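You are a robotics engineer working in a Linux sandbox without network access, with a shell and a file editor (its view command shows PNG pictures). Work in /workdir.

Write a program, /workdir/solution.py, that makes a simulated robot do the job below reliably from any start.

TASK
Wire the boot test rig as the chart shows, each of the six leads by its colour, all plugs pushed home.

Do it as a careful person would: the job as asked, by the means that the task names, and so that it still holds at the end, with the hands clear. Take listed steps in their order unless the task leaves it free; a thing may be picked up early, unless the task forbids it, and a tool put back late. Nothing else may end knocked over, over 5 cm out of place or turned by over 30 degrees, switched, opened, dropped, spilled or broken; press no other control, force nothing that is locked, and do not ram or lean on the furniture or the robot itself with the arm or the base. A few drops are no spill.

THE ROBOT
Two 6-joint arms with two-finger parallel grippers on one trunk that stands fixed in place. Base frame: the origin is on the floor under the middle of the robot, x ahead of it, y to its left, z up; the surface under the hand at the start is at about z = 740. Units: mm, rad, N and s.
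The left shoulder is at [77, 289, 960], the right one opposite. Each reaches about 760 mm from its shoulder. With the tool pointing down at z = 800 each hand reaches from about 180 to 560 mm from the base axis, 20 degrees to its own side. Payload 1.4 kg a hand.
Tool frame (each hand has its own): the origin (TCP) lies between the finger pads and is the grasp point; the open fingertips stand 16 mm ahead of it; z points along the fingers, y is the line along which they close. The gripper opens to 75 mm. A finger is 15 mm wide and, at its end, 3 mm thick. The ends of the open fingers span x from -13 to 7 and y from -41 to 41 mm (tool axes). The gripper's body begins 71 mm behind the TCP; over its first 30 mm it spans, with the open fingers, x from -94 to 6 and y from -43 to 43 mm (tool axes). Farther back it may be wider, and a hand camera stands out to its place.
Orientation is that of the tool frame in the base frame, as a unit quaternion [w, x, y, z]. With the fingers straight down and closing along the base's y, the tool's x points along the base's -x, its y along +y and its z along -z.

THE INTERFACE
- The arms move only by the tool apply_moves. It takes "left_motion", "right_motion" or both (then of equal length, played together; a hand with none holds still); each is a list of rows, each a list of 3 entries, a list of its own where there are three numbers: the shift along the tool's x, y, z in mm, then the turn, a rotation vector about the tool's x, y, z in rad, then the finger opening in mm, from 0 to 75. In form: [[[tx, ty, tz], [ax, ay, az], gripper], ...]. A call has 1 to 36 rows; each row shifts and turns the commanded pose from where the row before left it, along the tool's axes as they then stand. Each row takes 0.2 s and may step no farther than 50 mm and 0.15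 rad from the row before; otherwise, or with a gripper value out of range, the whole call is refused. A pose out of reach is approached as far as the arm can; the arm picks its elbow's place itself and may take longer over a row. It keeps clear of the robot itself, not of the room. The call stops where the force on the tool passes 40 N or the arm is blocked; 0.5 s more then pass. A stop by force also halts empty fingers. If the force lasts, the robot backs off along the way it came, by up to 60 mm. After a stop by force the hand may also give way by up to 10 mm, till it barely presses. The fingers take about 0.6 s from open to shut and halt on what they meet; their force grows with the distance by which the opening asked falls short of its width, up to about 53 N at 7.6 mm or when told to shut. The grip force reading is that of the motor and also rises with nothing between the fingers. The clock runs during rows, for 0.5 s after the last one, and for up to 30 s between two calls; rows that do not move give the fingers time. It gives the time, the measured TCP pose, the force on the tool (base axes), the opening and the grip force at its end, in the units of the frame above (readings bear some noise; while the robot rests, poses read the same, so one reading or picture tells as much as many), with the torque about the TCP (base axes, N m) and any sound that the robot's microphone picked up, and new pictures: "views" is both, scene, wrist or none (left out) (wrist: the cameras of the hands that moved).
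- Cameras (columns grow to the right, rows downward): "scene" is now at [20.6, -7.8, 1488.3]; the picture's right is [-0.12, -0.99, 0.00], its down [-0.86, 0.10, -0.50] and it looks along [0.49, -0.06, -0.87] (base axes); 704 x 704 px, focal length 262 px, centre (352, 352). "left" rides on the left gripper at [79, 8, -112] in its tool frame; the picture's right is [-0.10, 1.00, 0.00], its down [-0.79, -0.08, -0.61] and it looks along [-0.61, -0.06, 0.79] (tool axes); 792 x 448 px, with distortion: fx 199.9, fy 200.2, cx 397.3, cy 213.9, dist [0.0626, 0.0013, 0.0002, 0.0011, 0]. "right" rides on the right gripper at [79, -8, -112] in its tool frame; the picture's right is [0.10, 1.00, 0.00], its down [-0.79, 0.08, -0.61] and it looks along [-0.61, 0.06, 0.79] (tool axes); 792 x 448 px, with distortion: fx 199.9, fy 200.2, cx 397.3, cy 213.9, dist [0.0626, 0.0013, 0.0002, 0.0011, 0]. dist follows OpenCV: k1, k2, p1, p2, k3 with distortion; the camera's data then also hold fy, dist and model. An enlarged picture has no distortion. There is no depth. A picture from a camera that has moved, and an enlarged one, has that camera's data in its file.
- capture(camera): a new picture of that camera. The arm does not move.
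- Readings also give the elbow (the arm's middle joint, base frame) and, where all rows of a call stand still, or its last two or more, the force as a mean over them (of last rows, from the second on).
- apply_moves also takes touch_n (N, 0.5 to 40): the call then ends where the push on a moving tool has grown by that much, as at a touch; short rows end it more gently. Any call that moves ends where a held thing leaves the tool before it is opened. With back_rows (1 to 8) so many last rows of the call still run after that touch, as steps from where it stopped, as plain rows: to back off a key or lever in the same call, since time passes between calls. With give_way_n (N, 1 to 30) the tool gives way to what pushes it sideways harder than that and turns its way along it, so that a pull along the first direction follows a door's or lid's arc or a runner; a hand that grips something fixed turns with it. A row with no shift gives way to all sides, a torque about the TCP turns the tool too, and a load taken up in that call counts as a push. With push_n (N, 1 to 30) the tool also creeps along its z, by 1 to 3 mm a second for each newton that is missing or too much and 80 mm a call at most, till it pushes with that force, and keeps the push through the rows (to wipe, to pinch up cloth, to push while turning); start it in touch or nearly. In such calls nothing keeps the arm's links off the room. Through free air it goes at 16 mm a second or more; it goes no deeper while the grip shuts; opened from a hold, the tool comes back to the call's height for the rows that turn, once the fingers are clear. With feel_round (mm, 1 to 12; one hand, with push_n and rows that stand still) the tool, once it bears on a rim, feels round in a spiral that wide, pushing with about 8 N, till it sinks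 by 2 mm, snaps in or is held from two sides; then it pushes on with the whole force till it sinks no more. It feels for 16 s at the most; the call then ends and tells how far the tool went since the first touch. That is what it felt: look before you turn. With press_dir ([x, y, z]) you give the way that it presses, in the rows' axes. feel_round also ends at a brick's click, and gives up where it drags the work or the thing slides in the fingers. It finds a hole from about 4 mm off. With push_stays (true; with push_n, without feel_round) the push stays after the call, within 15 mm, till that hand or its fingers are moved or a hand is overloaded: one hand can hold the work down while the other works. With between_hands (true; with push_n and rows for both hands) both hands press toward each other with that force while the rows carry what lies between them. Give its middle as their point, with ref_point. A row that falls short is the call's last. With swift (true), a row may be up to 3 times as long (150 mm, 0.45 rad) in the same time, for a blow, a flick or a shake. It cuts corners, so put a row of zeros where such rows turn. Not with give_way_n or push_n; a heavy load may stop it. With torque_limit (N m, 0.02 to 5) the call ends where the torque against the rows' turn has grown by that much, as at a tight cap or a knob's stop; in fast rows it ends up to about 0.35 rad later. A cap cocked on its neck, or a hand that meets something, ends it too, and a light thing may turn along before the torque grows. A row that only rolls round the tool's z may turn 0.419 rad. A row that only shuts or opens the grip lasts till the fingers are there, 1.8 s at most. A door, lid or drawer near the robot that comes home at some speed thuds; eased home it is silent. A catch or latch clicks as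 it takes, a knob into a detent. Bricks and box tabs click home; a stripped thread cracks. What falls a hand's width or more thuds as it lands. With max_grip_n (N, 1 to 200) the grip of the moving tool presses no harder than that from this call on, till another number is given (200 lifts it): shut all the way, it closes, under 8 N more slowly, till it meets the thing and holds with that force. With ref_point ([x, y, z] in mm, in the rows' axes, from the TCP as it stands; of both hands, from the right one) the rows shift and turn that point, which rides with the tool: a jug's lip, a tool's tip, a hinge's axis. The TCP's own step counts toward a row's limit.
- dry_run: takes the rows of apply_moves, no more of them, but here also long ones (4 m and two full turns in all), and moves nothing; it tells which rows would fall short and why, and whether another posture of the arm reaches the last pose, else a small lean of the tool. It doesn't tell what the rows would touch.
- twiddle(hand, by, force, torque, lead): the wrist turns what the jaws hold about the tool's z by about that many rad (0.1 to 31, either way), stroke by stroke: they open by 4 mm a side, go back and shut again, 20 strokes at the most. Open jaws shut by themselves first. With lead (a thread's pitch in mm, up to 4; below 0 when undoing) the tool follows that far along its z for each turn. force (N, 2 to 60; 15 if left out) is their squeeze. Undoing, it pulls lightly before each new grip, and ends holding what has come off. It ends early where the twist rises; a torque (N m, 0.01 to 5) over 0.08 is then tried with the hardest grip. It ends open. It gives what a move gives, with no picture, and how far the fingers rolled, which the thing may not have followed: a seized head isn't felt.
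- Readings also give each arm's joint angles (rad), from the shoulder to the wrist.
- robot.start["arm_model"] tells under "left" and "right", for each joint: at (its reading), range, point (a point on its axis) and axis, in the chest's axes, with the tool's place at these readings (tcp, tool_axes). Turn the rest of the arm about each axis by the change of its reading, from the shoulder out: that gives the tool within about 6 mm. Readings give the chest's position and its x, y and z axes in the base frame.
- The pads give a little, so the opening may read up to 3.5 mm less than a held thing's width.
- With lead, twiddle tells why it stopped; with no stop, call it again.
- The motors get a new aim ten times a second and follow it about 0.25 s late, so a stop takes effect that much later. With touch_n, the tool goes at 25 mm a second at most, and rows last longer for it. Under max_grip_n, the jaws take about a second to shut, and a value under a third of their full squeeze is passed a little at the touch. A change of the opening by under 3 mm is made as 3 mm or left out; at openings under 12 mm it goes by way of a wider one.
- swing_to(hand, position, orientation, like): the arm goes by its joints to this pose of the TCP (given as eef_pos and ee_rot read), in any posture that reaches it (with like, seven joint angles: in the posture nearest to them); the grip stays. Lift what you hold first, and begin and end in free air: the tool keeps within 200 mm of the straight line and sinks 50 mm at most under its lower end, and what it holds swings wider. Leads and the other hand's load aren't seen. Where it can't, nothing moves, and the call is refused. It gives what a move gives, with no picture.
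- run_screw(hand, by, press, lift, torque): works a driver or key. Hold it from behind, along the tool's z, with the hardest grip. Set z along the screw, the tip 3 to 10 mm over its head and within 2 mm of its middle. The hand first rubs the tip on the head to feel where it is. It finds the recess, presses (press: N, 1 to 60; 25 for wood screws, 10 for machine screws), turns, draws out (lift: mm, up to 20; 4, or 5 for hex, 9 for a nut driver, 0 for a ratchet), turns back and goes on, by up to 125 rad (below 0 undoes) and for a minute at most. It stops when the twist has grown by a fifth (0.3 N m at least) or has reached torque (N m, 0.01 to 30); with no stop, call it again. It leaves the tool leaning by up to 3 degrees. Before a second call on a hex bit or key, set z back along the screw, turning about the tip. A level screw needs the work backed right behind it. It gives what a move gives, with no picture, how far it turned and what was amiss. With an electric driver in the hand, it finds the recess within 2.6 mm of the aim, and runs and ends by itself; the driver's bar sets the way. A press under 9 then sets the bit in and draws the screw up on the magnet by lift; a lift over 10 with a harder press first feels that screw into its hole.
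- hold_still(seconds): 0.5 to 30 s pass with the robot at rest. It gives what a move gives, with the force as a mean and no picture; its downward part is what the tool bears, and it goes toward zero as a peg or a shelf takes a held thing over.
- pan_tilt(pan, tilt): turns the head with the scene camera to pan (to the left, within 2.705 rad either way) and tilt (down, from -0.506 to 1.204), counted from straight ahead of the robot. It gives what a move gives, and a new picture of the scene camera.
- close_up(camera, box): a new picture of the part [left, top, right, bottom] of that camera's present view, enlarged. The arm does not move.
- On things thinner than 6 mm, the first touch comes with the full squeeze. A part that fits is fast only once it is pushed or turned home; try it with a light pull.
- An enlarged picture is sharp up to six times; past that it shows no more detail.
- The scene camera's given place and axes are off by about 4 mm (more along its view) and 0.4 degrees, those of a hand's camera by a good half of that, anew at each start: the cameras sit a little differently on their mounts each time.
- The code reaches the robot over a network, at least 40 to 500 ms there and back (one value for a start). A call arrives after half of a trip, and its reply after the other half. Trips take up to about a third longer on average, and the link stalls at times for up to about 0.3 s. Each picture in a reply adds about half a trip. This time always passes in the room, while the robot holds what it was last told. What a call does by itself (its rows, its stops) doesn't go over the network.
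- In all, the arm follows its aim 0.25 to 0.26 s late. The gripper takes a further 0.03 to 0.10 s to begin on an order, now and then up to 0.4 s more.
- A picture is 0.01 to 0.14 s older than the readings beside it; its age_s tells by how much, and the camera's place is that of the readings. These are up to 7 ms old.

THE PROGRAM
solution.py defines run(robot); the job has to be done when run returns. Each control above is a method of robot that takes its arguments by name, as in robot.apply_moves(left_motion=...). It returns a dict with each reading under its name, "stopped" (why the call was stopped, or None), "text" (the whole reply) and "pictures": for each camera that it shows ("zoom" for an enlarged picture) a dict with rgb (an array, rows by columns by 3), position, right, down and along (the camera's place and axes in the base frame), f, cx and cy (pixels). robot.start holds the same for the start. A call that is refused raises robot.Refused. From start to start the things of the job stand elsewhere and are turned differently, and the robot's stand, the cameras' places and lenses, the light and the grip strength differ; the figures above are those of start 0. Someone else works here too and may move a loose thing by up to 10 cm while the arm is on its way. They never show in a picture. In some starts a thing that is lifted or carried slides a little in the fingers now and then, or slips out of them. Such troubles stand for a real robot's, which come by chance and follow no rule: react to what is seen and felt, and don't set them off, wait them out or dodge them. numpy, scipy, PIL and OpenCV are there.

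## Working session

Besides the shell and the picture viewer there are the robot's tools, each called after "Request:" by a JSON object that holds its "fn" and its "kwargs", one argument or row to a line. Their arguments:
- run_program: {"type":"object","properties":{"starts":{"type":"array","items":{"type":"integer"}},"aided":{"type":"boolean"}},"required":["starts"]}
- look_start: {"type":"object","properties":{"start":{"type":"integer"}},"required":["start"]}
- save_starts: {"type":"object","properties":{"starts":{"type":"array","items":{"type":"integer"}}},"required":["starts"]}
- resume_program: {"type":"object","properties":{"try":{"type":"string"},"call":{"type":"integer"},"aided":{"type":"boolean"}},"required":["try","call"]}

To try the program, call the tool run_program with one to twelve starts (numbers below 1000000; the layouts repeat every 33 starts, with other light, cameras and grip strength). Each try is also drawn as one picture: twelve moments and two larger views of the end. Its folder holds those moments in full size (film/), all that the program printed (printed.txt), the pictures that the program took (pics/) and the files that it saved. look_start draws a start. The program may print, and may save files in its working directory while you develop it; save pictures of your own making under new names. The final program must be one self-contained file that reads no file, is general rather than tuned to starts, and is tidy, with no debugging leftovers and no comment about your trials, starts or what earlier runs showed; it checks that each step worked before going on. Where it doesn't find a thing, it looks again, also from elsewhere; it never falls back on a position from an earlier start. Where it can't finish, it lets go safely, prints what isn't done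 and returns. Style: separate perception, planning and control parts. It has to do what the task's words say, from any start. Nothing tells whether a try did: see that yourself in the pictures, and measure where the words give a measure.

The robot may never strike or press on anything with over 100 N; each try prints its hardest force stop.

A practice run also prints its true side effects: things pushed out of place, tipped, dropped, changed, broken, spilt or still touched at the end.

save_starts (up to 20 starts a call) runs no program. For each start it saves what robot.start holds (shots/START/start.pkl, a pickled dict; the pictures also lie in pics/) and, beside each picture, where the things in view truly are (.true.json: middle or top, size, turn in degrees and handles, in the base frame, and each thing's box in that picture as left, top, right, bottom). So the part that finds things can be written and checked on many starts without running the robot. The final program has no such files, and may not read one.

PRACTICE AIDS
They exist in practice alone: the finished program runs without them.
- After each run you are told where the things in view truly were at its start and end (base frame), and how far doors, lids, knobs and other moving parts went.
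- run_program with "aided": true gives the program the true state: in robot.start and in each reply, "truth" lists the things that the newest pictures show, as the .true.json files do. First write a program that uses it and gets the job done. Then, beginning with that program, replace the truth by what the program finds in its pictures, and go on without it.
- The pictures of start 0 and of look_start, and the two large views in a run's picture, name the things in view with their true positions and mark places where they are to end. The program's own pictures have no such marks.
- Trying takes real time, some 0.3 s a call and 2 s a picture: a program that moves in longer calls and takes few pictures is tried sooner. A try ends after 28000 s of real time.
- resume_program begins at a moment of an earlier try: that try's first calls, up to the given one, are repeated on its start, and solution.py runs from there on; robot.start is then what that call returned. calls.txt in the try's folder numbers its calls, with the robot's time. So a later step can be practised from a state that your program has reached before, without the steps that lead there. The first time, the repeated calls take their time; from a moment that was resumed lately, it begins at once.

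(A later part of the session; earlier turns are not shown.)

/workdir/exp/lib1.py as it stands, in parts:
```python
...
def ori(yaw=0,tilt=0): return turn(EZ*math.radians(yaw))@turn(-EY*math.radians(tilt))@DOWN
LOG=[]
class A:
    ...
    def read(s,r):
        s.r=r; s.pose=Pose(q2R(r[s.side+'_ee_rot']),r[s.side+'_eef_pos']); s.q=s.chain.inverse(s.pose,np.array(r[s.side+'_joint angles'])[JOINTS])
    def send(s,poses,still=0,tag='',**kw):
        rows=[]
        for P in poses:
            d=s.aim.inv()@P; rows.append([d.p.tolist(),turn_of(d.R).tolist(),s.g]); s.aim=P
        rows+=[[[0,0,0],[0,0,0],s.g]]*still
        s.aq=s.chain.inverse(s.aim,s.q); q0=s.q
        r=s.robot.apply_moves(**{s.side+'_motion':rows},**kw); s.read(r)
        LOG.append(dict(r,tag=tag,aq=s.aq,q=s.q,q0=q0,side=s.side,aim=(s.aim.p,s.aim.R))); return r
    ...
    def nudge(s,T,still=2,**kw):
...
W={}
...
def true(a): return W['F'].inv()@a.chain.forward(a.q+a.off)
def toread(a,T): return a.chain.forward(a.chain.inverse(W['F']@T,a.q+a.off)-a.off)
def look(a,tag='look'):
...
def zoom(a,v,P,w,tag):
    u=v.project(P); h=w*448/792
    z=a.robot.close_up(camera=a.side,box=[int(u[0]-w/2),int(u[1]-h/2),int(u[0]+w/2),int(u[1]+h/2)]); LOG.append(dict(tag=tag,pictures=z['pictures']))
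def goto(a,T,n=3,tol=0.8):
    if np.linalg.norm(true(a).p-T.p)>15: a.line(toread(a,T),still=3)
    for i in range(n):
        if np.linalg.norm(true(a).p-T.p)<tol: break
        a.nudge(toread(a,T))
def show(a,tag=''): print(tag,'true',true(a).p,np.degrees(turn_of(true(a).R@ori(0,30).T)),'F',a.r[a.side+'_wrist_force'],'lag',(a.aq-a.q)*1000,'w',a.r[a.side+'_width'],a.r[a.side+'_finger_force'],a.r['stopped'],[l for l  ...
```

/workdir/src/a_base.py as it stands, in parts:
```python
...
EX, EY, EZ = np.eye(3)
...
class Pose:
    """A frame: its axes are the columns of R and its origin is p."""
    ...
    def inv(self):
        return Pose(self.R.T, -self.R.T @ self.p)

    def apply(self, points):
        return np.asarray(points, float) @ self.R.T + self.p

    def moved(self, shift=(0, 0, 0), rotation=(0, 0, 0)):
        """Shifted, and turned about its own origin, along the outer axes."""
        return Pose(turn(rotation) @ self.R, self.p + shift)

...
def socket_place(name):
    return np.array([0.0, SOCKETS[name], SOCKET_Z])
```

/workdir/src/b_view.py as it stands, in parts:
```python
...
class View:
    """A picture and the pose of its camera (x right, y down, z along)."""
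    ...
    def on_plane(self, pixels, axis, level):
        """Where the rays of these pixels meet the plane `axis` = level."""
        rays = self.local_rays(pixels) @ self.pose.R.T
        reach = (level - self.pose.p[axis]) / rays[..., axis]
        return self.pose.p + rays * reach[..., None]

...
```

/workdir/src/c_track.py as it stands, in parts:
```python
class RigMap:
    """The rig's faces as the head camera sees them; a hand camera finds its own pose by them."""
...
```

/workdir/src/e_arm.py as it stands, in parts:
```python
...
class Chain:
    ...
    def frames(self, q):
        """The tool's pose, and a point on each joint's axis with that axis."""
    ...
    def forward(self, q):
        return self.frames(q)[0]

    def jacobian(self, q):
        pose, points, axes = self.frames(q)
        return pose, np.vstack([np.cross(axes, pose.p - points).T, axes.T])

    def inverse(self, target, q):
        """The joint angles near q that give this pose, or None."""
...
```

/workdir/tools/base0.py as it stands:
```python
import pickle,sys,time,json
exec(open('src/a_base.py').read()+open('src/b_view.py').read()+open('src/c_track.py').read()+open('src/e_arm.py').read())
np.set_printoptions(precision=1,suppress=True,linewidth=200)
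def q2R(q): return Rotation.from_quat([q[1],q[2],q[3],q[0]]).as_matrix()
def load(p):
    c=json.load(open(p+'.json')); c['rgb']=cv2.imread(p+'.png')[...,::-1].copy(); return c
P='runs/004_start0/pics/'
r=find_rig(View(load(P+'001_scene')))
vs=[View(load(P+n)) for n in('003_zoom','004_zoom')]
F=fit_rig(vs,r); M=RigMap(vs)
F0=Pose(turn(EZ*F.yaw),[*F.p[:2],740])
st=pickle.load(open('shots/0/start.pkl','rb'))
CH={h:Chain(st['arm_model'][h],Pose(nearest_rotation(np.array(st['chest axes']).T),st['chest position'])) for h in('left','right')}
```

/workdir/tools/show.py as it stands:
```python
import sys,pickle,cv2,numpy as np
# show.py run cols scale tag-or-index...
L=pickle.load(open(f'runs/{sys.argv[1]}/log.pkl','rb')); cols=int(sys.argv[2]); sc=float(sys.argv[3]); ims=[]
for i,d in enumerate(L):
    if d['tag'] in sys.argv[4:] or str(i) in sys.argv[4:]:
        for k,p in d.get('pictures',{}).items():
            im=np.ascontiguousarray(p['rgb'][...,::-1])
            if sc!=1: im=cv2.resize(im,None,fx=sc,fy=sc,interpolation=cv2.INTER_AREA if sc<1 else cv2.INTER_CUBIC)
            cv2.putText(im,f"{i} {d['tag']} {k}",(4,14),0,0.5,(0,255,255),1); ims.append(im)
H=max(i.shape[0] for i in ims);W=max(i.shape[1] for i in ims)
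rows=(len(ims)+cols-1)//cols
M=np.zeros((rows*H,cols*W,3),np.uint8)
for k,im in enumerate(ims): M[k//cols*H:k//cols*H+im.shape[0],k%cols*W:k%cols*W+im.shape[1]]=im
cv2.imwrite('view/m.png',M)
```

View /workdir/view/m.png

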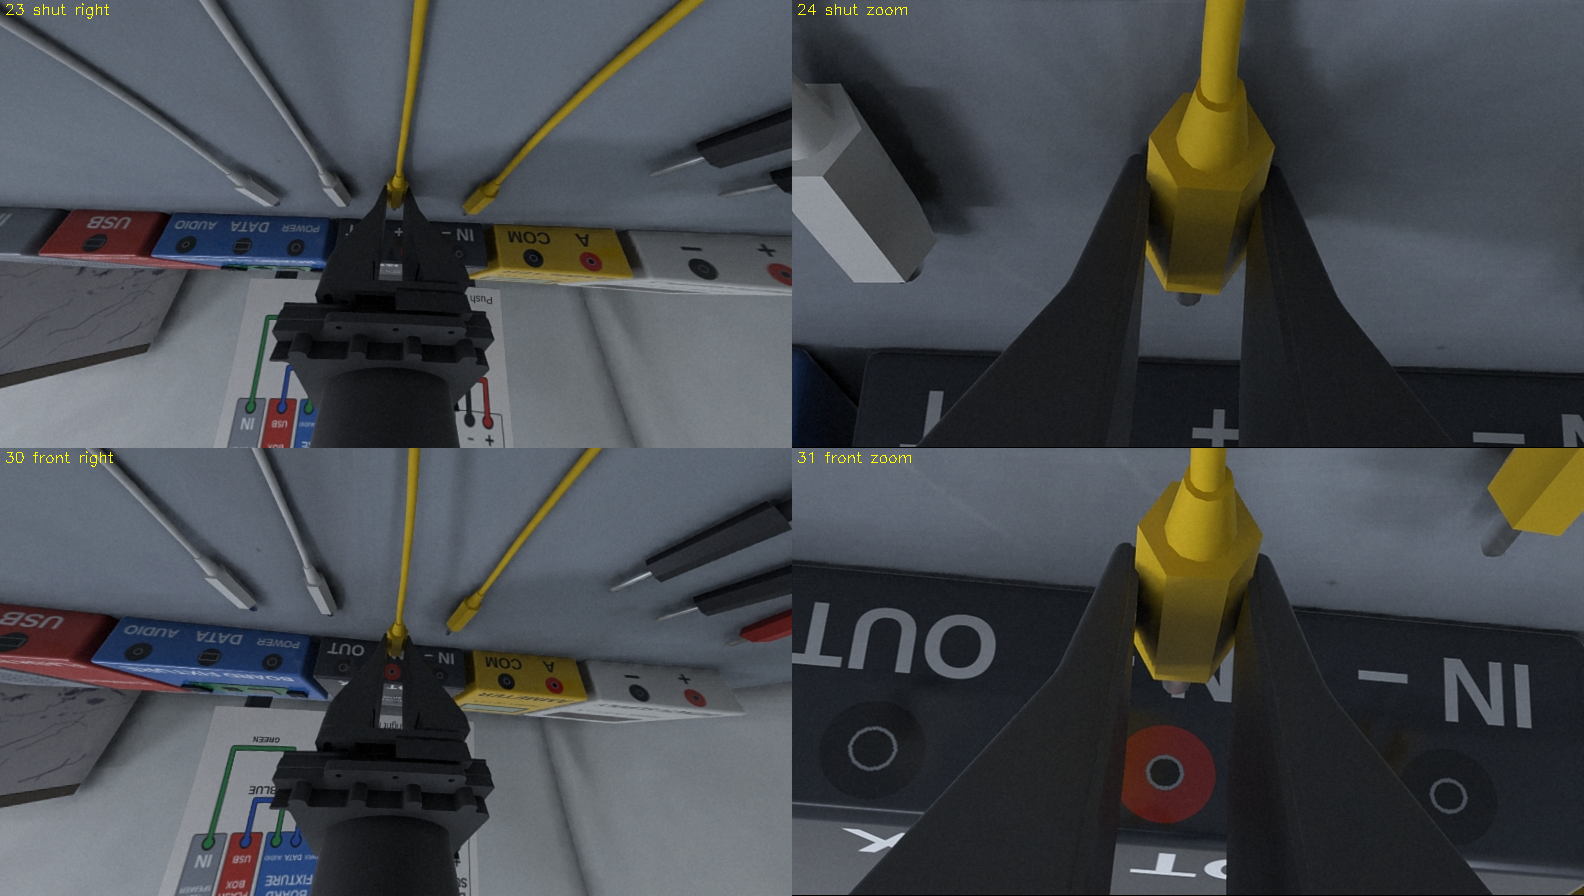

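```bash
cd /workdir; python - <<'E'
import json,pickle
t=json.load(open('shots/0/pics/000_scene.true.json')) if __import__('os').path.exists('shots/0/pics/000_scene.true.json') else None
import os; print(os.listdir('shots/0'), os.listdir('shots/0/pics'))
print(json.dumps(t)[:2500])
L=pickle.load(open('runs/009_start0/log.pkl','rb'))
for d in L:
    if d['tag']=='front' and 'text' in d: print(d['text']); print(d.get('truth'))
E
```

```text
['start.pkl', 'pics'] ['000_scene.png', '000_left.json', '000_left.png', '000_scene.json', '000_scene.true.json', '000_right.true.json', '000_right.png', '000_left.true.json', '000_right.json']
{"time_s": 0.0, "things": [{"name": "red lead", "centre": [319.0, 253.0, 744.0], "corners": [[289.0, 213.0, 743.0], [394.0, 251.0, 746.0], [372.0, 305.0, 746.0], [268.0, 262.0, 745.0]], "top_z": 746.0, "box": [235, 377, 267, 417]}, {"name": "red plug", "centre": [395.0, 315.0, 746.0], "size": [14.0, 12.0, 54.0], "yaw": -68.0, "tilt": 90, "foot_top_z": [740.0, 752.0], "box": [230, 371, 237, 385]}, {"name": "red plug", "centre": [417.0, 259.0, 746.0], "size": [14.0, 12.0, 54.0], "yaw": -70.0, "tilt": 90, "foot_top_z": [740.0, 752.0]}, {"name": "black lead", "centre": [295.0, 204.0, 743.0], "corners": [[348.0, 151.0, 746.0], [370.0, 206.0, 747.0], [262.0, 242.0, 742.0], [243.0, 199.0, 742.0]], "top_z": 747.0, "box": [254, 382, 287, 426]}, {"name": "black plug", "centre": [394.0, 197.0, 746.0], "size": [14.0, 12.0, 54.0], "yaw": -110.0, "tilt": 88, "foot_top_z": [740.0, 753.0], "box": [268, 367, 275, 382]}, {"name": "black plug", "centre": [372.0, 142.0, 746.0], "size": [14.0, 12.0, 54.0], "yaw": -112.0, "tilt": 90, "foot_top_z": [740.0, 752.0], "box": [286, 371, 294, 387]}, {"name": "yellow lead", "centre": [337.0, 38.0, 742.0], "corners": [[402.0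, 1.0, 746.0], [408.0, 60.0, 746.0], [296.0, 69.0, 742.0], [287.0, 22.0, 742.0]], "top_z": 746.0, "box": [313, 365, 336, 404]}, {"name": "yellow plug", "centre": [433.0, 58.0, 746.0], "size": [14.0, 12.0, 54.0], "yaw": -96.0, "tilt": 90, "foot_top_z": [740.0, 752.0], "box": [314, 351, 319, 366]}, {"name": "yellow plug", "centre": [427.0, -2.0, 746.0], "size": [14.0, 12.0, 54.0], "yaw": -96.0, "tilt": 90, "foot_top_z": [740.0, 752.0], "box": [333, 351, 338, 366]}, {"name": "white lead", "centre": [336.0, -83.0, 742.0], "corners": [[287.0, -108.0, 742.0], [406.0, -108.0, 746.0], [402.0, -48.0, 746.0], [289.0, -63.0, 742.0]], "top_z": 746.0, "box": [350, 361, 378, 400]}, {"name": "white plug", "centre": [424.0, -46.0, 746.0], "size": [14.0, 12.0, 48.0], "yaw": -86.0, "tilt": 90, "foot_top_z": [740.0, 752.0], "box": [346, 351, 352, 364]}, {"name": "white plug", "centre": [428.0, -106.0, 746.0], "size": [14.0, 12.0, 48.0], "yaw": -86.0, "tilt": 90, "foot_top_z": [740.0, 752.0], "box": [365, 348, 370, 361]}, {"name": "blue lead", "centre": [270.0, -268.0, 742.0], "corners": [[228.0, -301.0, 742.0], [343.0, -286.0, 744.0], [333.0, -227.0, 744.0], [222.0, -253.0, 742.0]], "top_z": 744.0, "box": [410, 373, 445, 415]}, {"name": "blue plug", "centre": [354.0, -223.0, 744.0], "size": [16.0, 9.0, 47.0], "yaw": -80.0, "tilt": 90, 
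time_s: 52.8
left_eef_pos: [248.6, 379.8, 995.2]
left_ee_rot: [-0.01, -0.004, 1.0, -0.002]
left_wrist_force: [-0.1, 0.1, -2.9]
left_mean force: [0.1, -0.32, -1.35]
left_torque: [0.03, -0.04, 0.02]
left_width: 74.9
left_finger_force: 0.1
left_joint angles: [-0.33, -0.082, 0.0, 1.847, 1.395, 1.574, -0.321]
left_elbow: [59.1, 299.9, 1222.9]
right_eef_pos: [429.6, 21.7, 792.7]
right_ee_rot: [0.286, 0.018, 0.958, 0.014]
right_wrist_force: [2.4, 2.8, -1.5]
right_mean force: [1.53, 1.99, -1.3]
right_torque: [-0.01, -0.01, 0.01]
right_width: 13.0
right_finger_force: 53.3
right_joint angles: [0.789, 0.747, 0.0, 1.609, 0.34, 1.958, 0.737]
right_elbow: [200.9, -158.7, 1154.0]
right joints allow a turn about the tool's z of: [1.222, -2.793]
chest position: [0.0, -0.0, 960.0]
chest axes: [[1.0, 0.0, 0.0], [0.0, 1.0, 0.0], [0.0, 0.0, 1.0]]
head pan, tilt: [-0.117, 1.051]
None
```

```bash
cd /workdir; cat > tools/t7.py <<'E'
exec(open('tools/base0.py').read())
L=pickle.load(open('runs/009_start0/log.pkl','rb'))
for i in (23,30):
    d=L[i]; z=View(L[i+1]['pictures']['zoom']); v=View(d['pictures']['right'])
    cam=Pose(*d['cam']); tool=Pose(*d['tool']); z.pose=cam@v.reading.inv()@z.reading
    print(z.focal,z.size,z.centre)
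    im=cv2.resize(z.rgb[...,::-1],None,fx=2,fy=2,interpolation=cv2.INTER_CUBIC)
    im=np.clip(im.astype(float)*1.8,0,255).astype(np.uint8)
    cv2.imwrite(f'view/z{i}.png',im)
    if i==23:
        for nm,px,h in (('pin',(396,298),6),('ftl',(374,290),12.06),('ftr',(427,293),12.06),('rtl',(387,186),12.06),('rtr',(448,191),12.06),('cable',(429,100),6)):
            P=z.on_plane(np.array(px,float),2,h); print(nm,P,tool.inv().apply(P))
        print(tool.p)
E
python tools/t7.py
```

```text
[1197.7 1197.7] [792 447] [415.2 326.3]
pin [-43.4  30.    6. ] [-22.2  -1.4  22.7]
ftl [-59.4  28.1  12.1] [-11.5  -5.    9.7]
ftr [-59.   34.8  12.1] [-11.2   1.7   9.5]
rtl [-86.4  30.8  12.1] [12.  -5.1 -3.8]
rtr [-85.7  37.3  12.1] [12.   1.4 -3.8]
cable [-93.7  35.1   6. ] [21.7 -1.7 -2.4]
[-73.6  34.6  14.7]
[1196.5 1196.5] [792 447] [403.5 266.9]
```

View /workdir/view/z23.png

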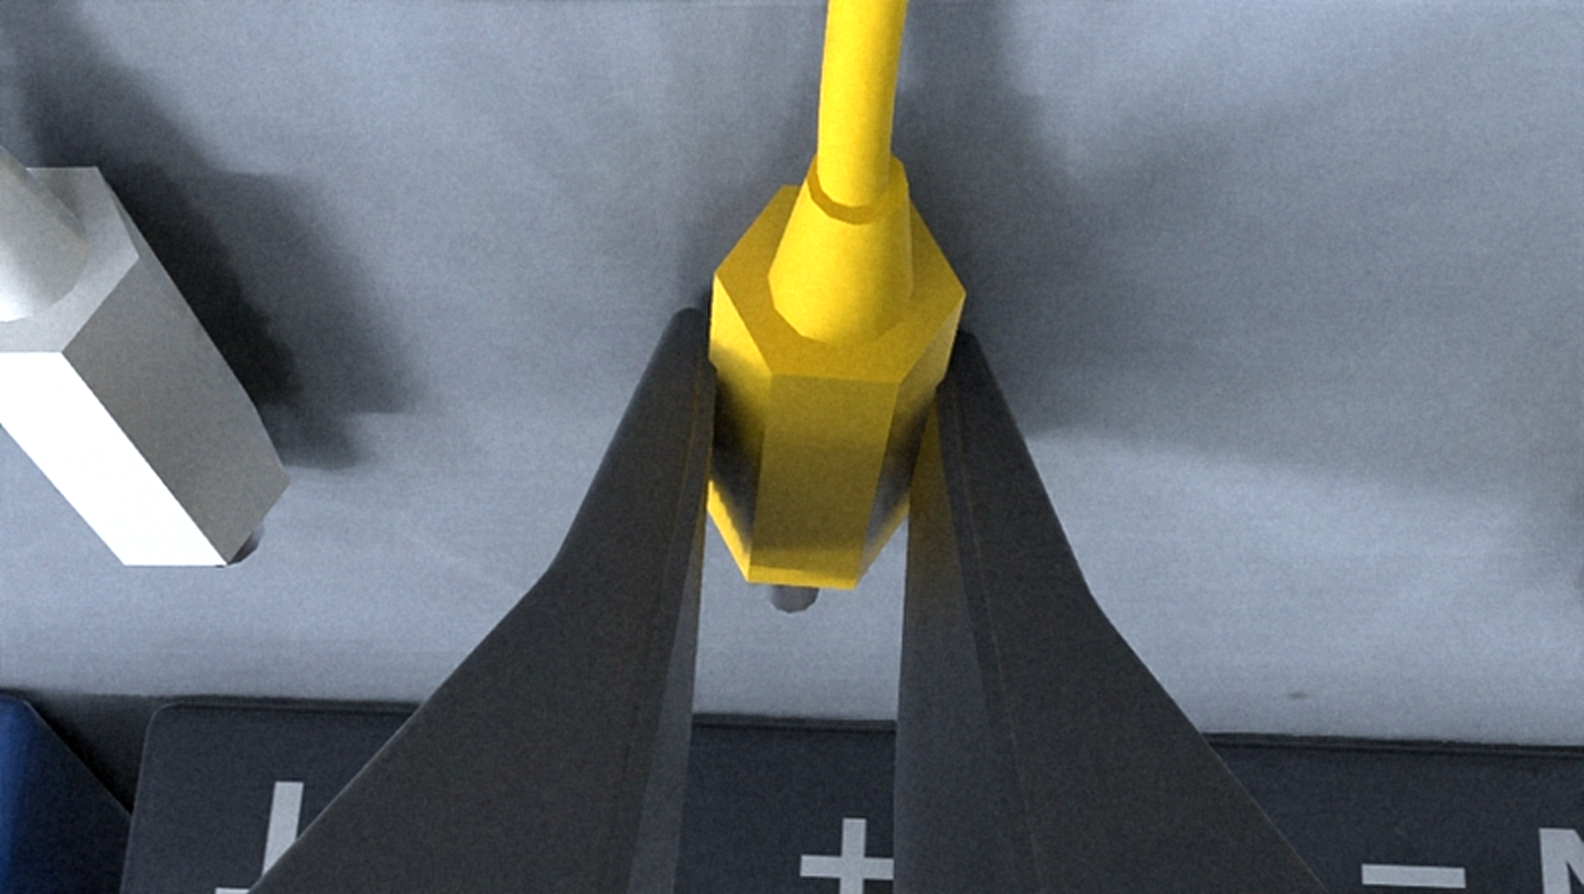

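```bash
cd /workdir; cat > exp/e6.py <<'E'
def restore(robot,run):
    faces,R,p,arms=pickle.load(open(f'/workdir/runs/{run}/state.pkl','rb'))
    M=RigMap.__new__(RigMap); M.faces=faces; W['M']=M; W['F']=Pose(R,p); out=[]
    st=pickle.load(open('/workdir/shots/0/start.pkl','rb'))
    r=robot.hold_still(seconds=0.5); robot.start=dict(st,**{k:v for k,v in r.items()})
    robot.start['arm_model']=st['arm_model']
    for side,(aR,ap,off,lag,g) in zip(('right','left'),arms):
        a=A(robot,side); a.aim=Pose(aR,ap); a.off=off; a.lag=lag; a.g=g; a.aq=a.chain.inverse(a.aim,a.q); out.append(a)
    return out
def plugs(r): return [(t['centre'],t['yaw'],t['tilt']) for t in r.get('truth') or [] if t['name']=='yellow plug']
def run(robot):
    a,b=restore(robot,'009_start0')
    pin=np.array([-22.2,-1.4,22.7]); S=socket_place('boot IN+'); R=ori(0,30)
    def at(x,y=0,z=0): return Pose(R,S+[x,y,z]-R@pin)
    goto(a,at(-8)); v=look(a,'x-8'); zoom(a,v,S-[10,0,0],132,'x-8'); print('pin',true(a).apply(pin))
    goto(a,at(-4),tol=0.5); v=look(a,'x-4'); zoom(a,v,S-[10,0,0],132,'x-4'); print('pin',true(a).apply(pin))
    for i in range(9):
        a.send([a.aim.moved(W['F'].R@EX*k*1.5) for k in (1,2,3)],still=3); show(a,i); print('   pin',true(a).apply(pin), a.r['right_mean force'])
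        if i%2==0:
            v=look(a,f's{i}'); zoom(a,v,S-[10,0,0],132,f's{i}'); print('   pin',true(a).apply(pin),plugs(LOG[-2]))
    pickle.dump(LOG,open('log.pkl','wb'))
E
cat src/a_base.py src/b_view.py src/c_track.py src/e_arm.py exp/lib1.py exp/e6.py > solution.py
```

```text
(no output)
```

Request:
{"fn": "resume_program", "kwargs": {
  "try": "009_start0",
  "call": 33,
  "aided": true
}}

```text
start 0: the program ran to its end; ended at 111 s after 30 calls; force stops 0; side effects: br yellow lead b is still touched; picture: runs/010_start0/film.png
truly, at the start (base frame, mm): red lead middle [319.0, 253.0, 744.0]; red plug middle [395.0, 315.0, 746.0], turned -68.0 degrees; red plug middle [417.0, 259.0, 746.0], turned -70.0 degrees; black lead middle [295.0, 204.0, 743.0]; black plug middle [394.0, 197.0, 746.0], turned -110.0 degrees; black plug middle [372.0, 142.0, 746.0], turned -112.0 degrees; yellow lead middle [337.0, 38.0, 742.0]; yellow plug middle [433.0, 58.0, 746.0], turned -96.0 degrees; yellow plug middle [427.0, -2.0, 746.0], turned -96.0 degrees; white lead middle [336.0, -83.0, 742.0]; white plug middle [424.0, -46.0, 746.0], turned -86.0 degrees; white plug middle [428.0, -106.0, 746.0], turned -86.0 degrees; blue lead middle [270.0, -268.0, 742.0]; blue plug middle [354.0, -223.0, 744.0], turned -80.0 degrees; blue plug middle [365.0, -282.0, 744.0], turned -80.0 degrees; green lead middle [290.0, -416.0, 742.0]
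truly, at the end (base frame, mm): red lead middle [319.0, 253.0, 744.0]; red plug middle [395.0, 315.0, 746.0], turned -68.0 degrees; red plug middle [417.0, 259.0, 746.0], turned -70.0 degrees; black lead middle [295.0, 204.0, 743.0]; black plug middle [394.0, 197.0, 746.0], turned -110.0 degrees; black plug middle [372.0, 142.0, 746.0], turned -112.0 degrees; yellow lead middle [358.0, 23.0, 747.0]; yellow plug middle [433.0, 58.0, 746.0], turned -96.0 degrees; yellow plug middle [466.0, 5.0, 755.0], turned -87.0 degrees; white lead middle [336.0, -83.0, 742.0]; white plug middle [424.0, -46.0, 746.0], turned -86.0 degrees; white plug middle [428.0, -106.0, 746.0], turned -86.0 degrees; blue lead middle [270.0, -268.0, 742.0]; blue plug middle [354.0, -223.0, 744.0], turned -80.0 degrees; blue plug middle [365.0, -282.0, 744.0], turned -80.0 degrees; green lead middle [290.0, -416.0, 742.0]
 []
   pin [-3.58 40.21 26.26] [-2.75, -1.96, 0.65]
look s0 [-34.06  41.89  35.38] [-0.17  1.04 -0.23] [-18.07  34.66 -38.04  60.94 -31.82 -38.72]
   pin [-3.65 40.34 26.28] [([433.0, 58.0, 746.0], -96.0, 90), ([466.0, 5.0, 767.0], -90.0, 89)]
1 true [-33.87  40.93  31.65] [-0.36  1.63  0.18] F [-4.7, -2.7, 1.6] lag [ -7.74  21.07 -20.11  -8.29   1.98  -5.49] w 13.0 53.1 None []
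   pin [-3.54 39.57 22.24] [-4.8, -3.02, 0.66]
2 true [-33.73  40.79  30.62] [-0.39  2.11  0.39] F [-5.2, -2.1, 1.5] lag [-11.56  26.65 -32.9   -8.55   6.24  -7.46] w 13.0 52.7 None []
   pin [-3.48 39.54 20.96] [-5.35, -2.93, 0.85]
look s2 [-34.05  41.39  30.55] [-0.35  2.24  0.42] [-17.44  36.14 -41.12  64.04 -33.66 -37.72]
   pin [-3.82 40.15 20.81] [([433.0, 58.0, 746.0], -96.0, 90), ([466.0, 5.0, 762.0], -89.0, 88)]
3 true [-33.44  41.05  29.04] [-0.74  3.34  0.76] F [-5.6, -3.0, 1.3] lag [-13.4   21.7  -24.55 -30.87  14.13  -6.05] w 13.0 52.7 None []
   pin [-3.39 39.93 18.73] [-6.13, -2.66, 1.04]
4 true [-33.16  41.06  28.08] [-1.02  4.08  1.02] F [-6.5, -3.0, 0.5] lag [-17.21  22.1  -26.03 -43.12  18.29  -6.77] w 13.0 52.4 None []
   pin [-3.24 40.03 17.39] [-7.05, -3.13, 1.46]
look s4 [-33.89  41.75  28.25] [-1.    4.14  1.1 ] [-15.72  35.82 -41.54  65.65 -34.35 -37.06]
   pin [-3.98 40.77 17.53] [([433.0, 58.0, 746.0], -96.0, 90), ([466.0, 5.0, 759.0], -89.0, 86)]
5 true [-33.3   41.58  27.37] [-1.16  4.84  1.39] F [-8.2, -3.7, 1.3] lag [-19.8   23.74 -29.94 -52.12  24.07  -6.23] w 13.0 53.4 None []
   pin [-3.53 40.71 16.28] [-8.07, -3.15, 1.61]
6 true [-33.04  41.59  26.12] [-1.29  5.69  1.57] F [-8.3, -3.2, 1.5] lag [-22.53  23.55 -31.56 -64.    30.78  -8.37] w 13.0 53.1 None []
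   pin [-3.43 40.79 14.59] [-8.5, -3.58, 1.99]
look s6 [-33.28  41.89  26.27] [-1.29  5.82  1.6 ] [-15.46  36.99 -44.96  69.77 -35.78 -36.71]
   pin [-3.7  41.1  14.68] [([433.0, 58.0, 746.0], -96.0, 90), ([466.0, 5.0, 757.0], -88.0, 84)]
7 true [-32.94  41.59  24.34] [-1.47  6.78  1.99] F [-9.2, -3.1, 2.4] lag [-24.18  21.46 -32.41 -75.46  39.75  -5.75] w 13.0 52.8 None []
   pin [-3.55 40.97 12.26] [-9.21, -3.42, 2.04]
8 true [-32.59  41.39  24.32] [-1.71  7.62  2.14] F [-10.6, -3.2, 1.4] lag [-26.92  22.43 -31.2  -92.56  44.7   -7.54] w 13.0 52.8 None []
   pin [-3.38 40.79 11.81] [-10.05, -3.26, 2.11]
look s8 [-32.8   42.01  24.27] [-1.72  7.68  2.2 ] [-14.43  38.82 -48.49  72.5  -36.34 -36.51]
   pin [-3.61 41.45 11.72] [([433.0, 58.0, 746.0], -96.0, 90), ([466.0, 5.0, 755.0], -87.0, 83)]
```

```bash
cd /workdir; head -8 runs/010_start0/printed.txt | cut -c1-200; python tools/show.py 010_start0 2 1 x-8 x-4 s0 
```

```text
look x-8 [-38.06  47.37  42.95] [ 0.19 -0.09 -0.13] [-17.79  32.67 -33.11  56.52 -30.34 -38.54]
pin [-7.47 45.93 34.43]
look x-4 [-34.34  44.9   39.69] [ 0.09  0.54 -0.15] [-18.31  35.1  -39.01  62.11 -31.72 -38.82]
pin [-3.85 43.43 30.84]
0 true [-33.98  41.77  35.37] [-0.21  1.06 -0.24] F [-3.4, -2.4, 1.1] lag [ -5.22  20.94  -6.15 -12.93  -3.47  -8.33] w 13.0 53.1 None []
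   pin [-3.58 40.21 26.26] [-2.75, -1.96, 0.65]
look s0 [-34.06  41.89  35.38] [-0.17  1.04 -0.23] [-18.07  34.66 -38.04  60.94 -31.82 -38.72]
   pin [-3.65 40.34 26.28] [([433.0, 58.0, 746.0], -96.0, 90), ([466.0, 5.0, 767.0], -90.0, 89)]
```

View /workdir/view/m.png

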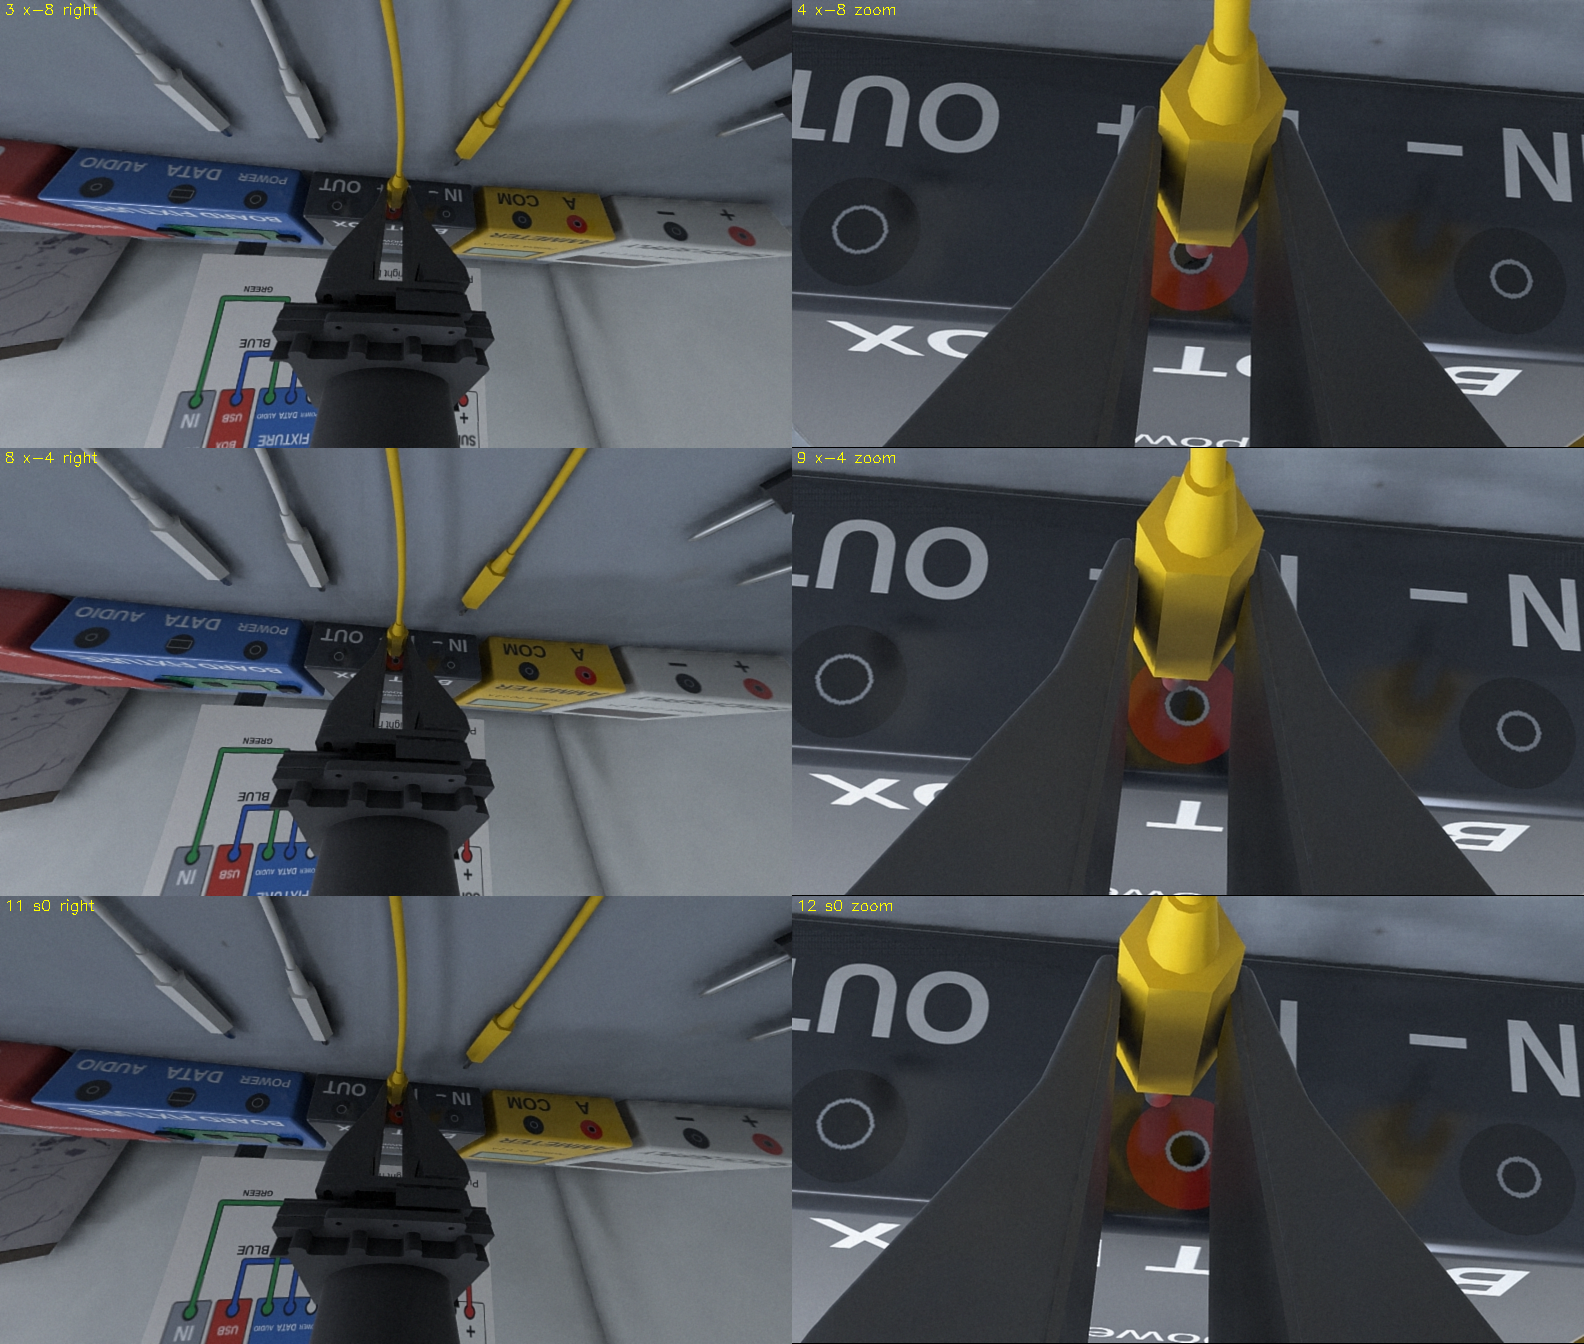

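```bash
cd /workdir; cat > tools/t8.py <<'E'
exec(open('tools/base0.py').read())
np.set_printoptions(precision=2,suppress=True,linewidth=200)
L=pickle.load(open('runs/010_start0/log.pkl','rb'))
for d in L:
    if 'aim' in d:
        P,J=CH['right'].jacobian(d['q'])
        w=np.r_[np.array(d['right_wrist_force'])/1000,d['right_torque']]
        print((d['aq']-d['q'])*1000, J.T@w, d['right_wrist_force'],d['right_torque'])
print(J[:3].round(0)); print(d['q'])
P,pts,ax=CH['right'].frames(d['q']); print(P.p,pts,ax); print(CH['right'].limits)
E
python tools/t8.py
```

```text
[ -1.43  20.02 -15.39  14.59  -7.87 -16.63] [-0.24  0.24  1.04  0.73  0.15 -0.07] [-2.6, -2.6, 0.6] [0.02, -0.06, -0.05]
[ -7.31  20.93 -21.06  18.94 -14.52 -13.14] [-0.16  0.31  1.34  0.97  0.14 -0.1 ] [-3.5, -3.1, 0.9] [-0.01, -0.04, -0.06]
[ -5.03  18.99 -13.44   9.48  -7.97 -11.56] [-0.01  0.47  1.34  0.91  0.04 -0.07] [-3.4, -2.7, 0.4] [0.03, -0.04, -0.04]
[ -7.98  19.53 -13.     6.68 -10.35 -13.27] [-0.24  0.63  1.61  1.07  0.1  -0.09] [-3.7, -3.5, 0.3] [0.06, -0.05, -0.04]
[ -9.28  10.03  15.79 -18.84 -10.73  -6.11] [ 0.3  -0.51 -0.42 -0.13 -0.04  0.02] [0.0, 0.8, 1.0] [-0.07, 0.03, -0.02]
[ -4.91  18.95  13.88 -19.67  -4.34  -5.73] [ 0.15 -0.37 -0.31 -0.11  0.    0.01] [0.1, 0.5, 0.7] [-0.05, 0.01, -0.02]
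[ -5.22  20.94  -6.15 -12.93  -3.47  -8.33] [ 0.08  0.24  1.19  0.93  0.02 -0.09] [-3.4, -2.4, 1.1] [-0.03, 0.05, -0.04]
[ -7.74  21.07 -20.11  -8.29   1.98  -5.49] [ 0.33  0.11  1.36  1.06 -0.02 -0.05] [-4.7, -2.7, 1.6] [0.02, -0.05, -0.07]
[-11.56  26.65 -32.9   -8.55   6.24  -7.46] [ 0.76  0.2   1.42  1.1  -0.18 -0.06] [-5.2, -2.1, 1.5] [0.0, -0.02, -0.04]
[-13.4   21.7  -24.55 -30.87  14.13  -6.05] [ 0.53  0.41  1.74  1.29 -0.17 -0.07] [-5.6, -3.0, 1.3] [0.08, -0.02, -0.03]
[-17.21  22.1  -26.03 -43.12  18.29  -6.77] [ 0.77  0.97  2.24  1.55 -0.19 -0.07] [-6.5, -3.0, 0.5] [0.0, -0.04, -0.08]
[-19.8   23.74 -29.94 -52.12  24.07  -6.23] [ 1.07  0.9   2.61  1.91 -0.26 -0.14] [-8.2, -3.7, 1.3] [-0.01, -0.06, -0.03]
[-22.53  23.55 -31.56 -64.    30.78  -8.37] [ 1.27  0.79  2.48  1.87 -0.34 -0.09] [-8.3, -3.2, 1.5] [-0.01, -0.03, -0.06]
[-24.18  21.46 -32.41 -75.46  39.75  -5.75] [ 1.63  0.49  2.45  1.99 -0.45 -0.12] [-9.2, -3.1, 2.4] [-0.01, -0.02, -0.02]
[-26.92  22.43 -31.2  -92.56  44.7   -7.54] [ 2.03  1.19  3.11  2.33 -0.63 -0.11] [-10.6, -3.2, 1.4] [0.01, 0.0, -0.02]
[[-315. -142. -263. -181.  102.   -0.]
 [ 403. -121. -224. -154. -132.   44.]
 [   0. -491. -281.  -53.   21.    0.]]Traceback (most recent call last):
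  File "/workdir/tools/t8.py", line 9, in <module>
    print(J[:3].round(0)); print(d['q'])
                                 ~^^^^^
KeyError: 'q'
```

```bash
cd /workdir; python - <<'E'
s=open('exp/e6.py').read()
open('exp/lib2.py','w').write(s[:s.index('def run')])
E
cat > exp/e7.py <<'E'
def run(robot):
    a,b=restore(robot,'009_start0')
    pin=np.array([-24.5,-1.25,25.8]); S=socket_place('boot IN+'); R=ori(0,30)
    def at(x,y=0,z=0): return Pose(R,S+[x,y,z]-R@pin)
    goto(a,at(-8)); v=look(a,'x-8'); print('pin',true(a).apply(pin))
    goto(a,at(-2,1.5,1.5),tol=0.5); v=look(a,'x-2'); zoom(a,v,S-[10,0,0],132,'x-2'); print('pin',true(a).apply(pin))
    d=a.aim.R.T@W['F'].R@EX
    t=a.r['time_s']
    r=a.send([a.aim],still=2,push_n=15,feel_round=4,press_dir=d.tolist()); print(r['text'],r['time_s']-t); show(a)
    v=look(a,'felt'); zoom(a,v,S-[10,0,0],132,'felt'); print('   pin',true(a).apply(pin),plugs(LOG[-2]))
    r=a.send([a.aim],still=2); show(a);print('   pin',true(a).apply(pin))
    pickle.dump(LOG,open('log.pkl','wb'))
E
cat > mk.sh <<'E'
#!/bin/sh
cat src/a_base.py src/b_view.py src/c_track.py src/e_arm.py exp/lib1.py exp/lib2.py exp/$1.py > solution.py
E
chmod +x mk.sh; ./mk.sh e7
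```

```text
(no output)
```

Request:
{"fn": "resume_program", "kwargs": {
  "try": "009_start0",
  "call": 33,
  "aided": true
}}

```text
start 0: the program ran to its end; ended at 100 s after 15 calls; force stops 0; side effects: br yellow lead b is still touched; picture: runs/011_start0/film.png
truly, at the start (base frame, mm): red lead middle [319.0, 253.0, 744.0]; red plug middle [395.0, 315.0, 746.0], turned -68.0 degrees; red plug middle [417.0, 259.0, 746.0], turned -70.0 degrees; black lead middle [295.0, 204.0, 743.0]; black plug middle [394.0, 197.0, 746.0], turned -110.0 degrees; black plug middle [372.0, 142.0, 746.0], turned -112.0 degrees; yellow lead middle [337.0, 38.0, 742.0]; yellow plug middle [433.0, 58.0, 746.0], turned -96.0 degrees; yellow plug middle [427.0, -2.0, 746.0], turned -96.0 degrees; white lead middle [336.0, -83.0, 742.0]; white plug middle [424.0, -46.0, 746.0], turned -86.0 degrees; white plug middle [428.0, -106.0, 746.0], turned -86.0 degrees; blue lead middle [270.0, -268.0, 742.0]; blue plug middle [354.0, -223.0, 744.0], turned -80.0 degrees; blue plug middle [365.0, -282.0, 744.0], turned -80.0 degrees; green lead middle [290.0, -416.0, 742.0]
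truly, at the end (base frame, mm): red lead middle [319.0, 253.0, 744.0]; red plug middle [395.0, 315.0, 746.0], turned -68.0 degrees; red plug middle [417.0, 259.0, 746.0], turned -70.0 degrees; black lead middle [295.0, 204.0, 743.0]; black plug middle [394.0, 197.0, 746.0], turned -110.0 degrees; black plug middle [372.0, 142.0, 746.0], turned -112.0 degrees; yellow lead middle [362.0, 18.0, 765.0]; yellow plug middle [436.0, 64.0, 747.0], turned -84.0 degrees; yellow plug middle [467.0, 14.0, 782.0], turned -85.0 degrees; white lead middle [336.0, -83.0, 742.0]; white plug middle [424.0, -46.0, 746.0], turned -86.0 degrees; white plug middle [428.0, -106.0, 746.0], turned -86.0 degrees; blue lead middle [270.0, -268.0, 742.0]; blue plug middle [354.0, -223.0, 744.0], turned -80.0 degrees; blue plug middle [365.0, -282.0, 744.0], turned -80.0 degrees; green lead middle [290.0, -416.0, 742.0]
look x-8 [-42.16  46.43  43.76] [-0.01  0.02  0.01] [-20.82  35.56 -32.92  55.96 -33.4  -39.45]
pin [-8.04 45.19 33.66]
look x-2 [-36.99  48.29  43.45] [-0.06  0.12  0.11] [-19.24  36.21 -34.87  59.32 -33.59 -39.5 ]
pin [-2.89 47.1  33.29]
time_s: 95.0
left_eef_pos: [248.7, 379.9, 995.2]
left_ee_rot: [-0.01, -0.004, 1.0, -0.002]
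left_wrist_force: [0.3, 0.6, -1.8]
left_mean force: [0.04, -0.21, -1.42]
left_torque: [0.01, 0.01, 0.04]
left_width: 74.9
left_finger_force: 0.1
left_joint angles: [-0.33, -0.082, 0.0, 1.847, 1.395, 1.574, -0.321]
left_elbow: [59.0, 299.9, 1223.1]
right_eef_pos: [467.9, 23.2, 801.1]
right_ee_rot: [0.171, -0.026, 0.985, -0.006]
right_wrist_force: [-8.4, 1.1, -0.1]
right_mean force: [-10.58, -2.99, 0.89]
right_torque: [-0.08, 0.19, -0.02]
right_width: 13.0
right_finger_force: 53.0
right_joint angles: [0.693, 1.019, 0.0, 1.011, 0.845, 1.791, 0.609]
right_elbow: [248.0, -144.1, 1098.0]
right joints allow a turn about the tool's z of: [1.396, -2.618]
the right tool went since the first touch: [3.4, 0.1, -0.2]
chest position: [-0.2, -0.0, 960.0]
chest axes: [[1.0, 0.0, 0.0002], [0.0, 1.0, 0.0], [-0.0002, 0.0, 1.0]]
head pan, tilt: [-0.117, 1.051] 23.0
 true [-27.62  46.53  51.  ] [-2.91 14.22  4.15] F [-8.4, 1.1, -0.1] lag [  56.41 -241.62  498.29 -484.96  146.39   85.83] w 13.0 53.0 None []
look felt [-31.01  50.85  51.77] [-2.95 14.63  4.48] [-10.    43.62 -52.77  76.49 -37.28 -35.  ]
   pin [-0.53 51.4  33.39] [([436.0, 64.0, 747.0], -84.0, 90), ([467.0, 14.0, 782.0], -85.0, 75)]
 true [-31.01  50.85  51.77] [-2.95 14.63  4.48] F [-8.3, 1.3, 0.4] lag [  56.41 -241.62  498.29 -484.96  146.39   85.83] w 13.0 52.7 None []
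   pin [-0.53 51.4  33.39]
```

```bash
cd /workdir; python tools/show.py 011_start0 2 1 x-2 felt
```

```text
(no output)
```

View /workdir/view/m.png

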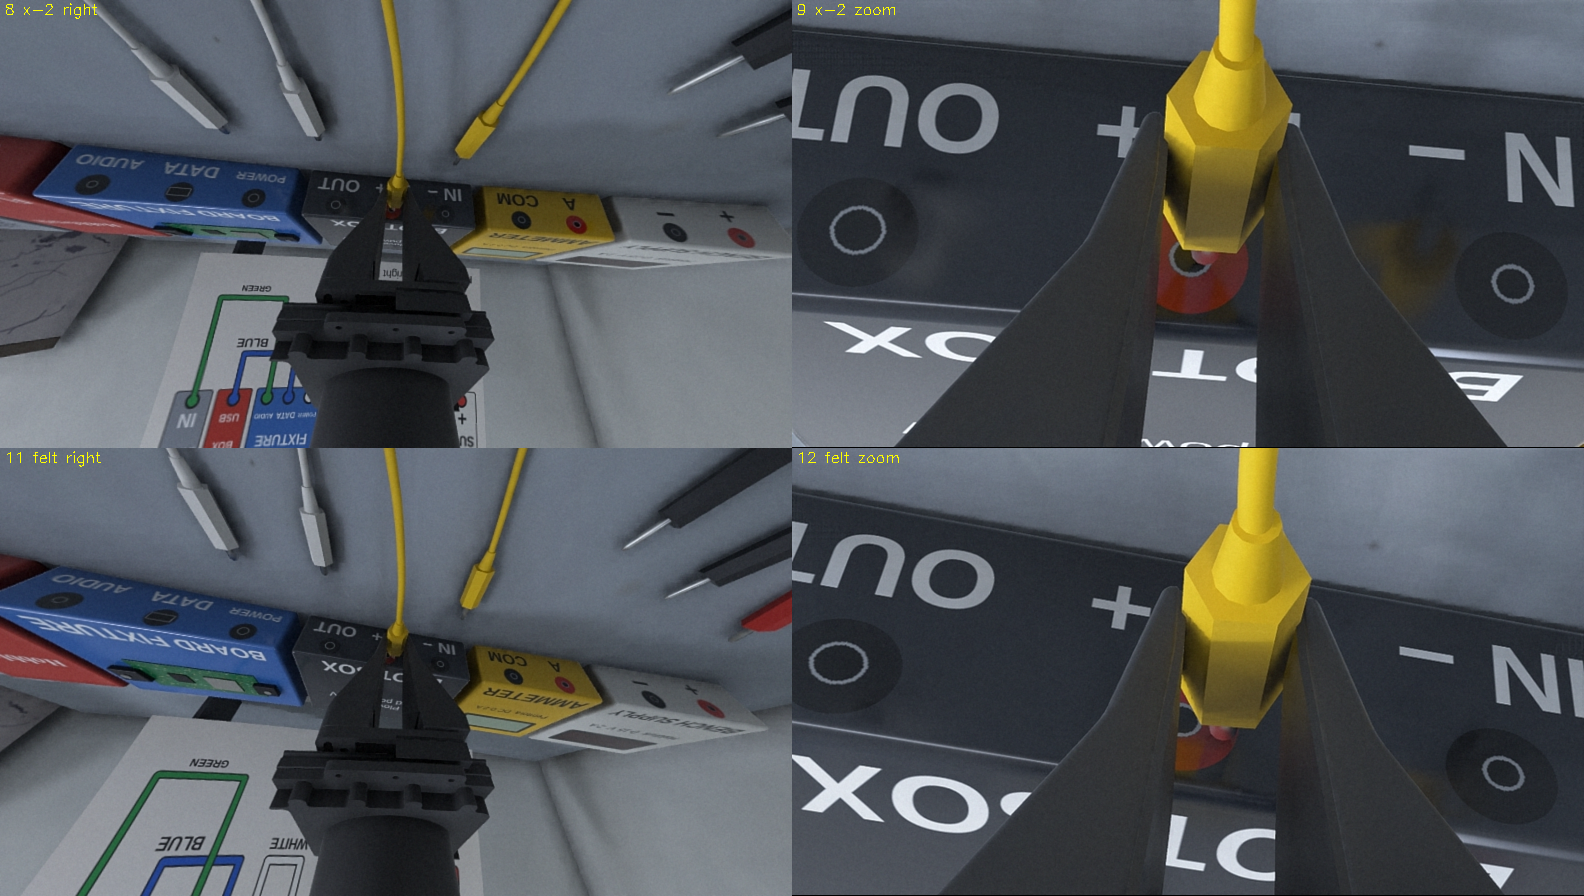

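```bash
cd /workdir; cat >> exp/lib2.py <<'E'
KP=np.array([80,80,80,10,10,10.])
def jline(a,aq,n=3,**kw):
    a0=a.aq
    return a.send([a.chain.forward(a0+(aq-a0)*k/n) for k in range(1,n+1)],**kw)
def Jat(a,pt):
    P,J=a.chain.jacobian(a.q+a.off); r=P.R@pt; J=J.copy(); J[:3]+=np.cross(J[3:].T,r).T; return J
E
cat > exp/e8.py <<'E'
def run(robot):
    a,b=restore(robot,'009_start0')
    print(a.chain.limits.T)
    pin=np.array([-24.5,-1.25,25.8]); S=socket_place('boot IN+'); R=ori(0,30)
    def at(x,y=0,z=0): return Pose(R,S+[x,y,z]-R@pin)
    goto(a,at(-8)); v=look(a,'x-8'); print('pin',true(a).apply(pin))
    for i in range(4):
        goto(a,at(-3),tol=0.4,n=2); v=look(a,'x-3'); e=true(a).apply(pin)-S; print('pin',e,(a.aq-a.q)*1000)
        if np.linalg.norm(e[1:])<0.7: break
    zoom(a,v,S-[10,0,0],132,'x-3')
    ex=W['F'].R@EX
    a.nudge(toread(a,at(1))); print('pin',true(a).apply(pin)-S,(a.aq-a.q)*1000)
    v=look(a,'x1'); zoom(a,v,S-[10,0,0],132,'x1'); print('pin',true(a).apply(pin)-S)
    lag0=a.aq-a.q
    for F in (1,2,4,6,8,10,12,15,18,21):
        x=(true(a).apply(pin)-S)[0]
        goal=a.chain.inverse(toread(a,at(x+1)),a.q)
        r=jline(a,goal+lag0+Jat(a,pin)[:3].T@ex*F/1000/KP,still=3); show(a,F); print('     pin',true(a).apply(pin)-S,r['right_mean force'])
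        if F in (4,10,21): 
            v=look(a,'F'); zoom(a,v,S-[10,0,0],132,'F'); print('   pin',true(a).apply(pin)-S,plugs(LOG[-2]))
        if r['stopped']: break
    pickle.dump(LOG,open('log.pkl','wb'))
E
./mk.sh e8
```

```text
(no output)
```

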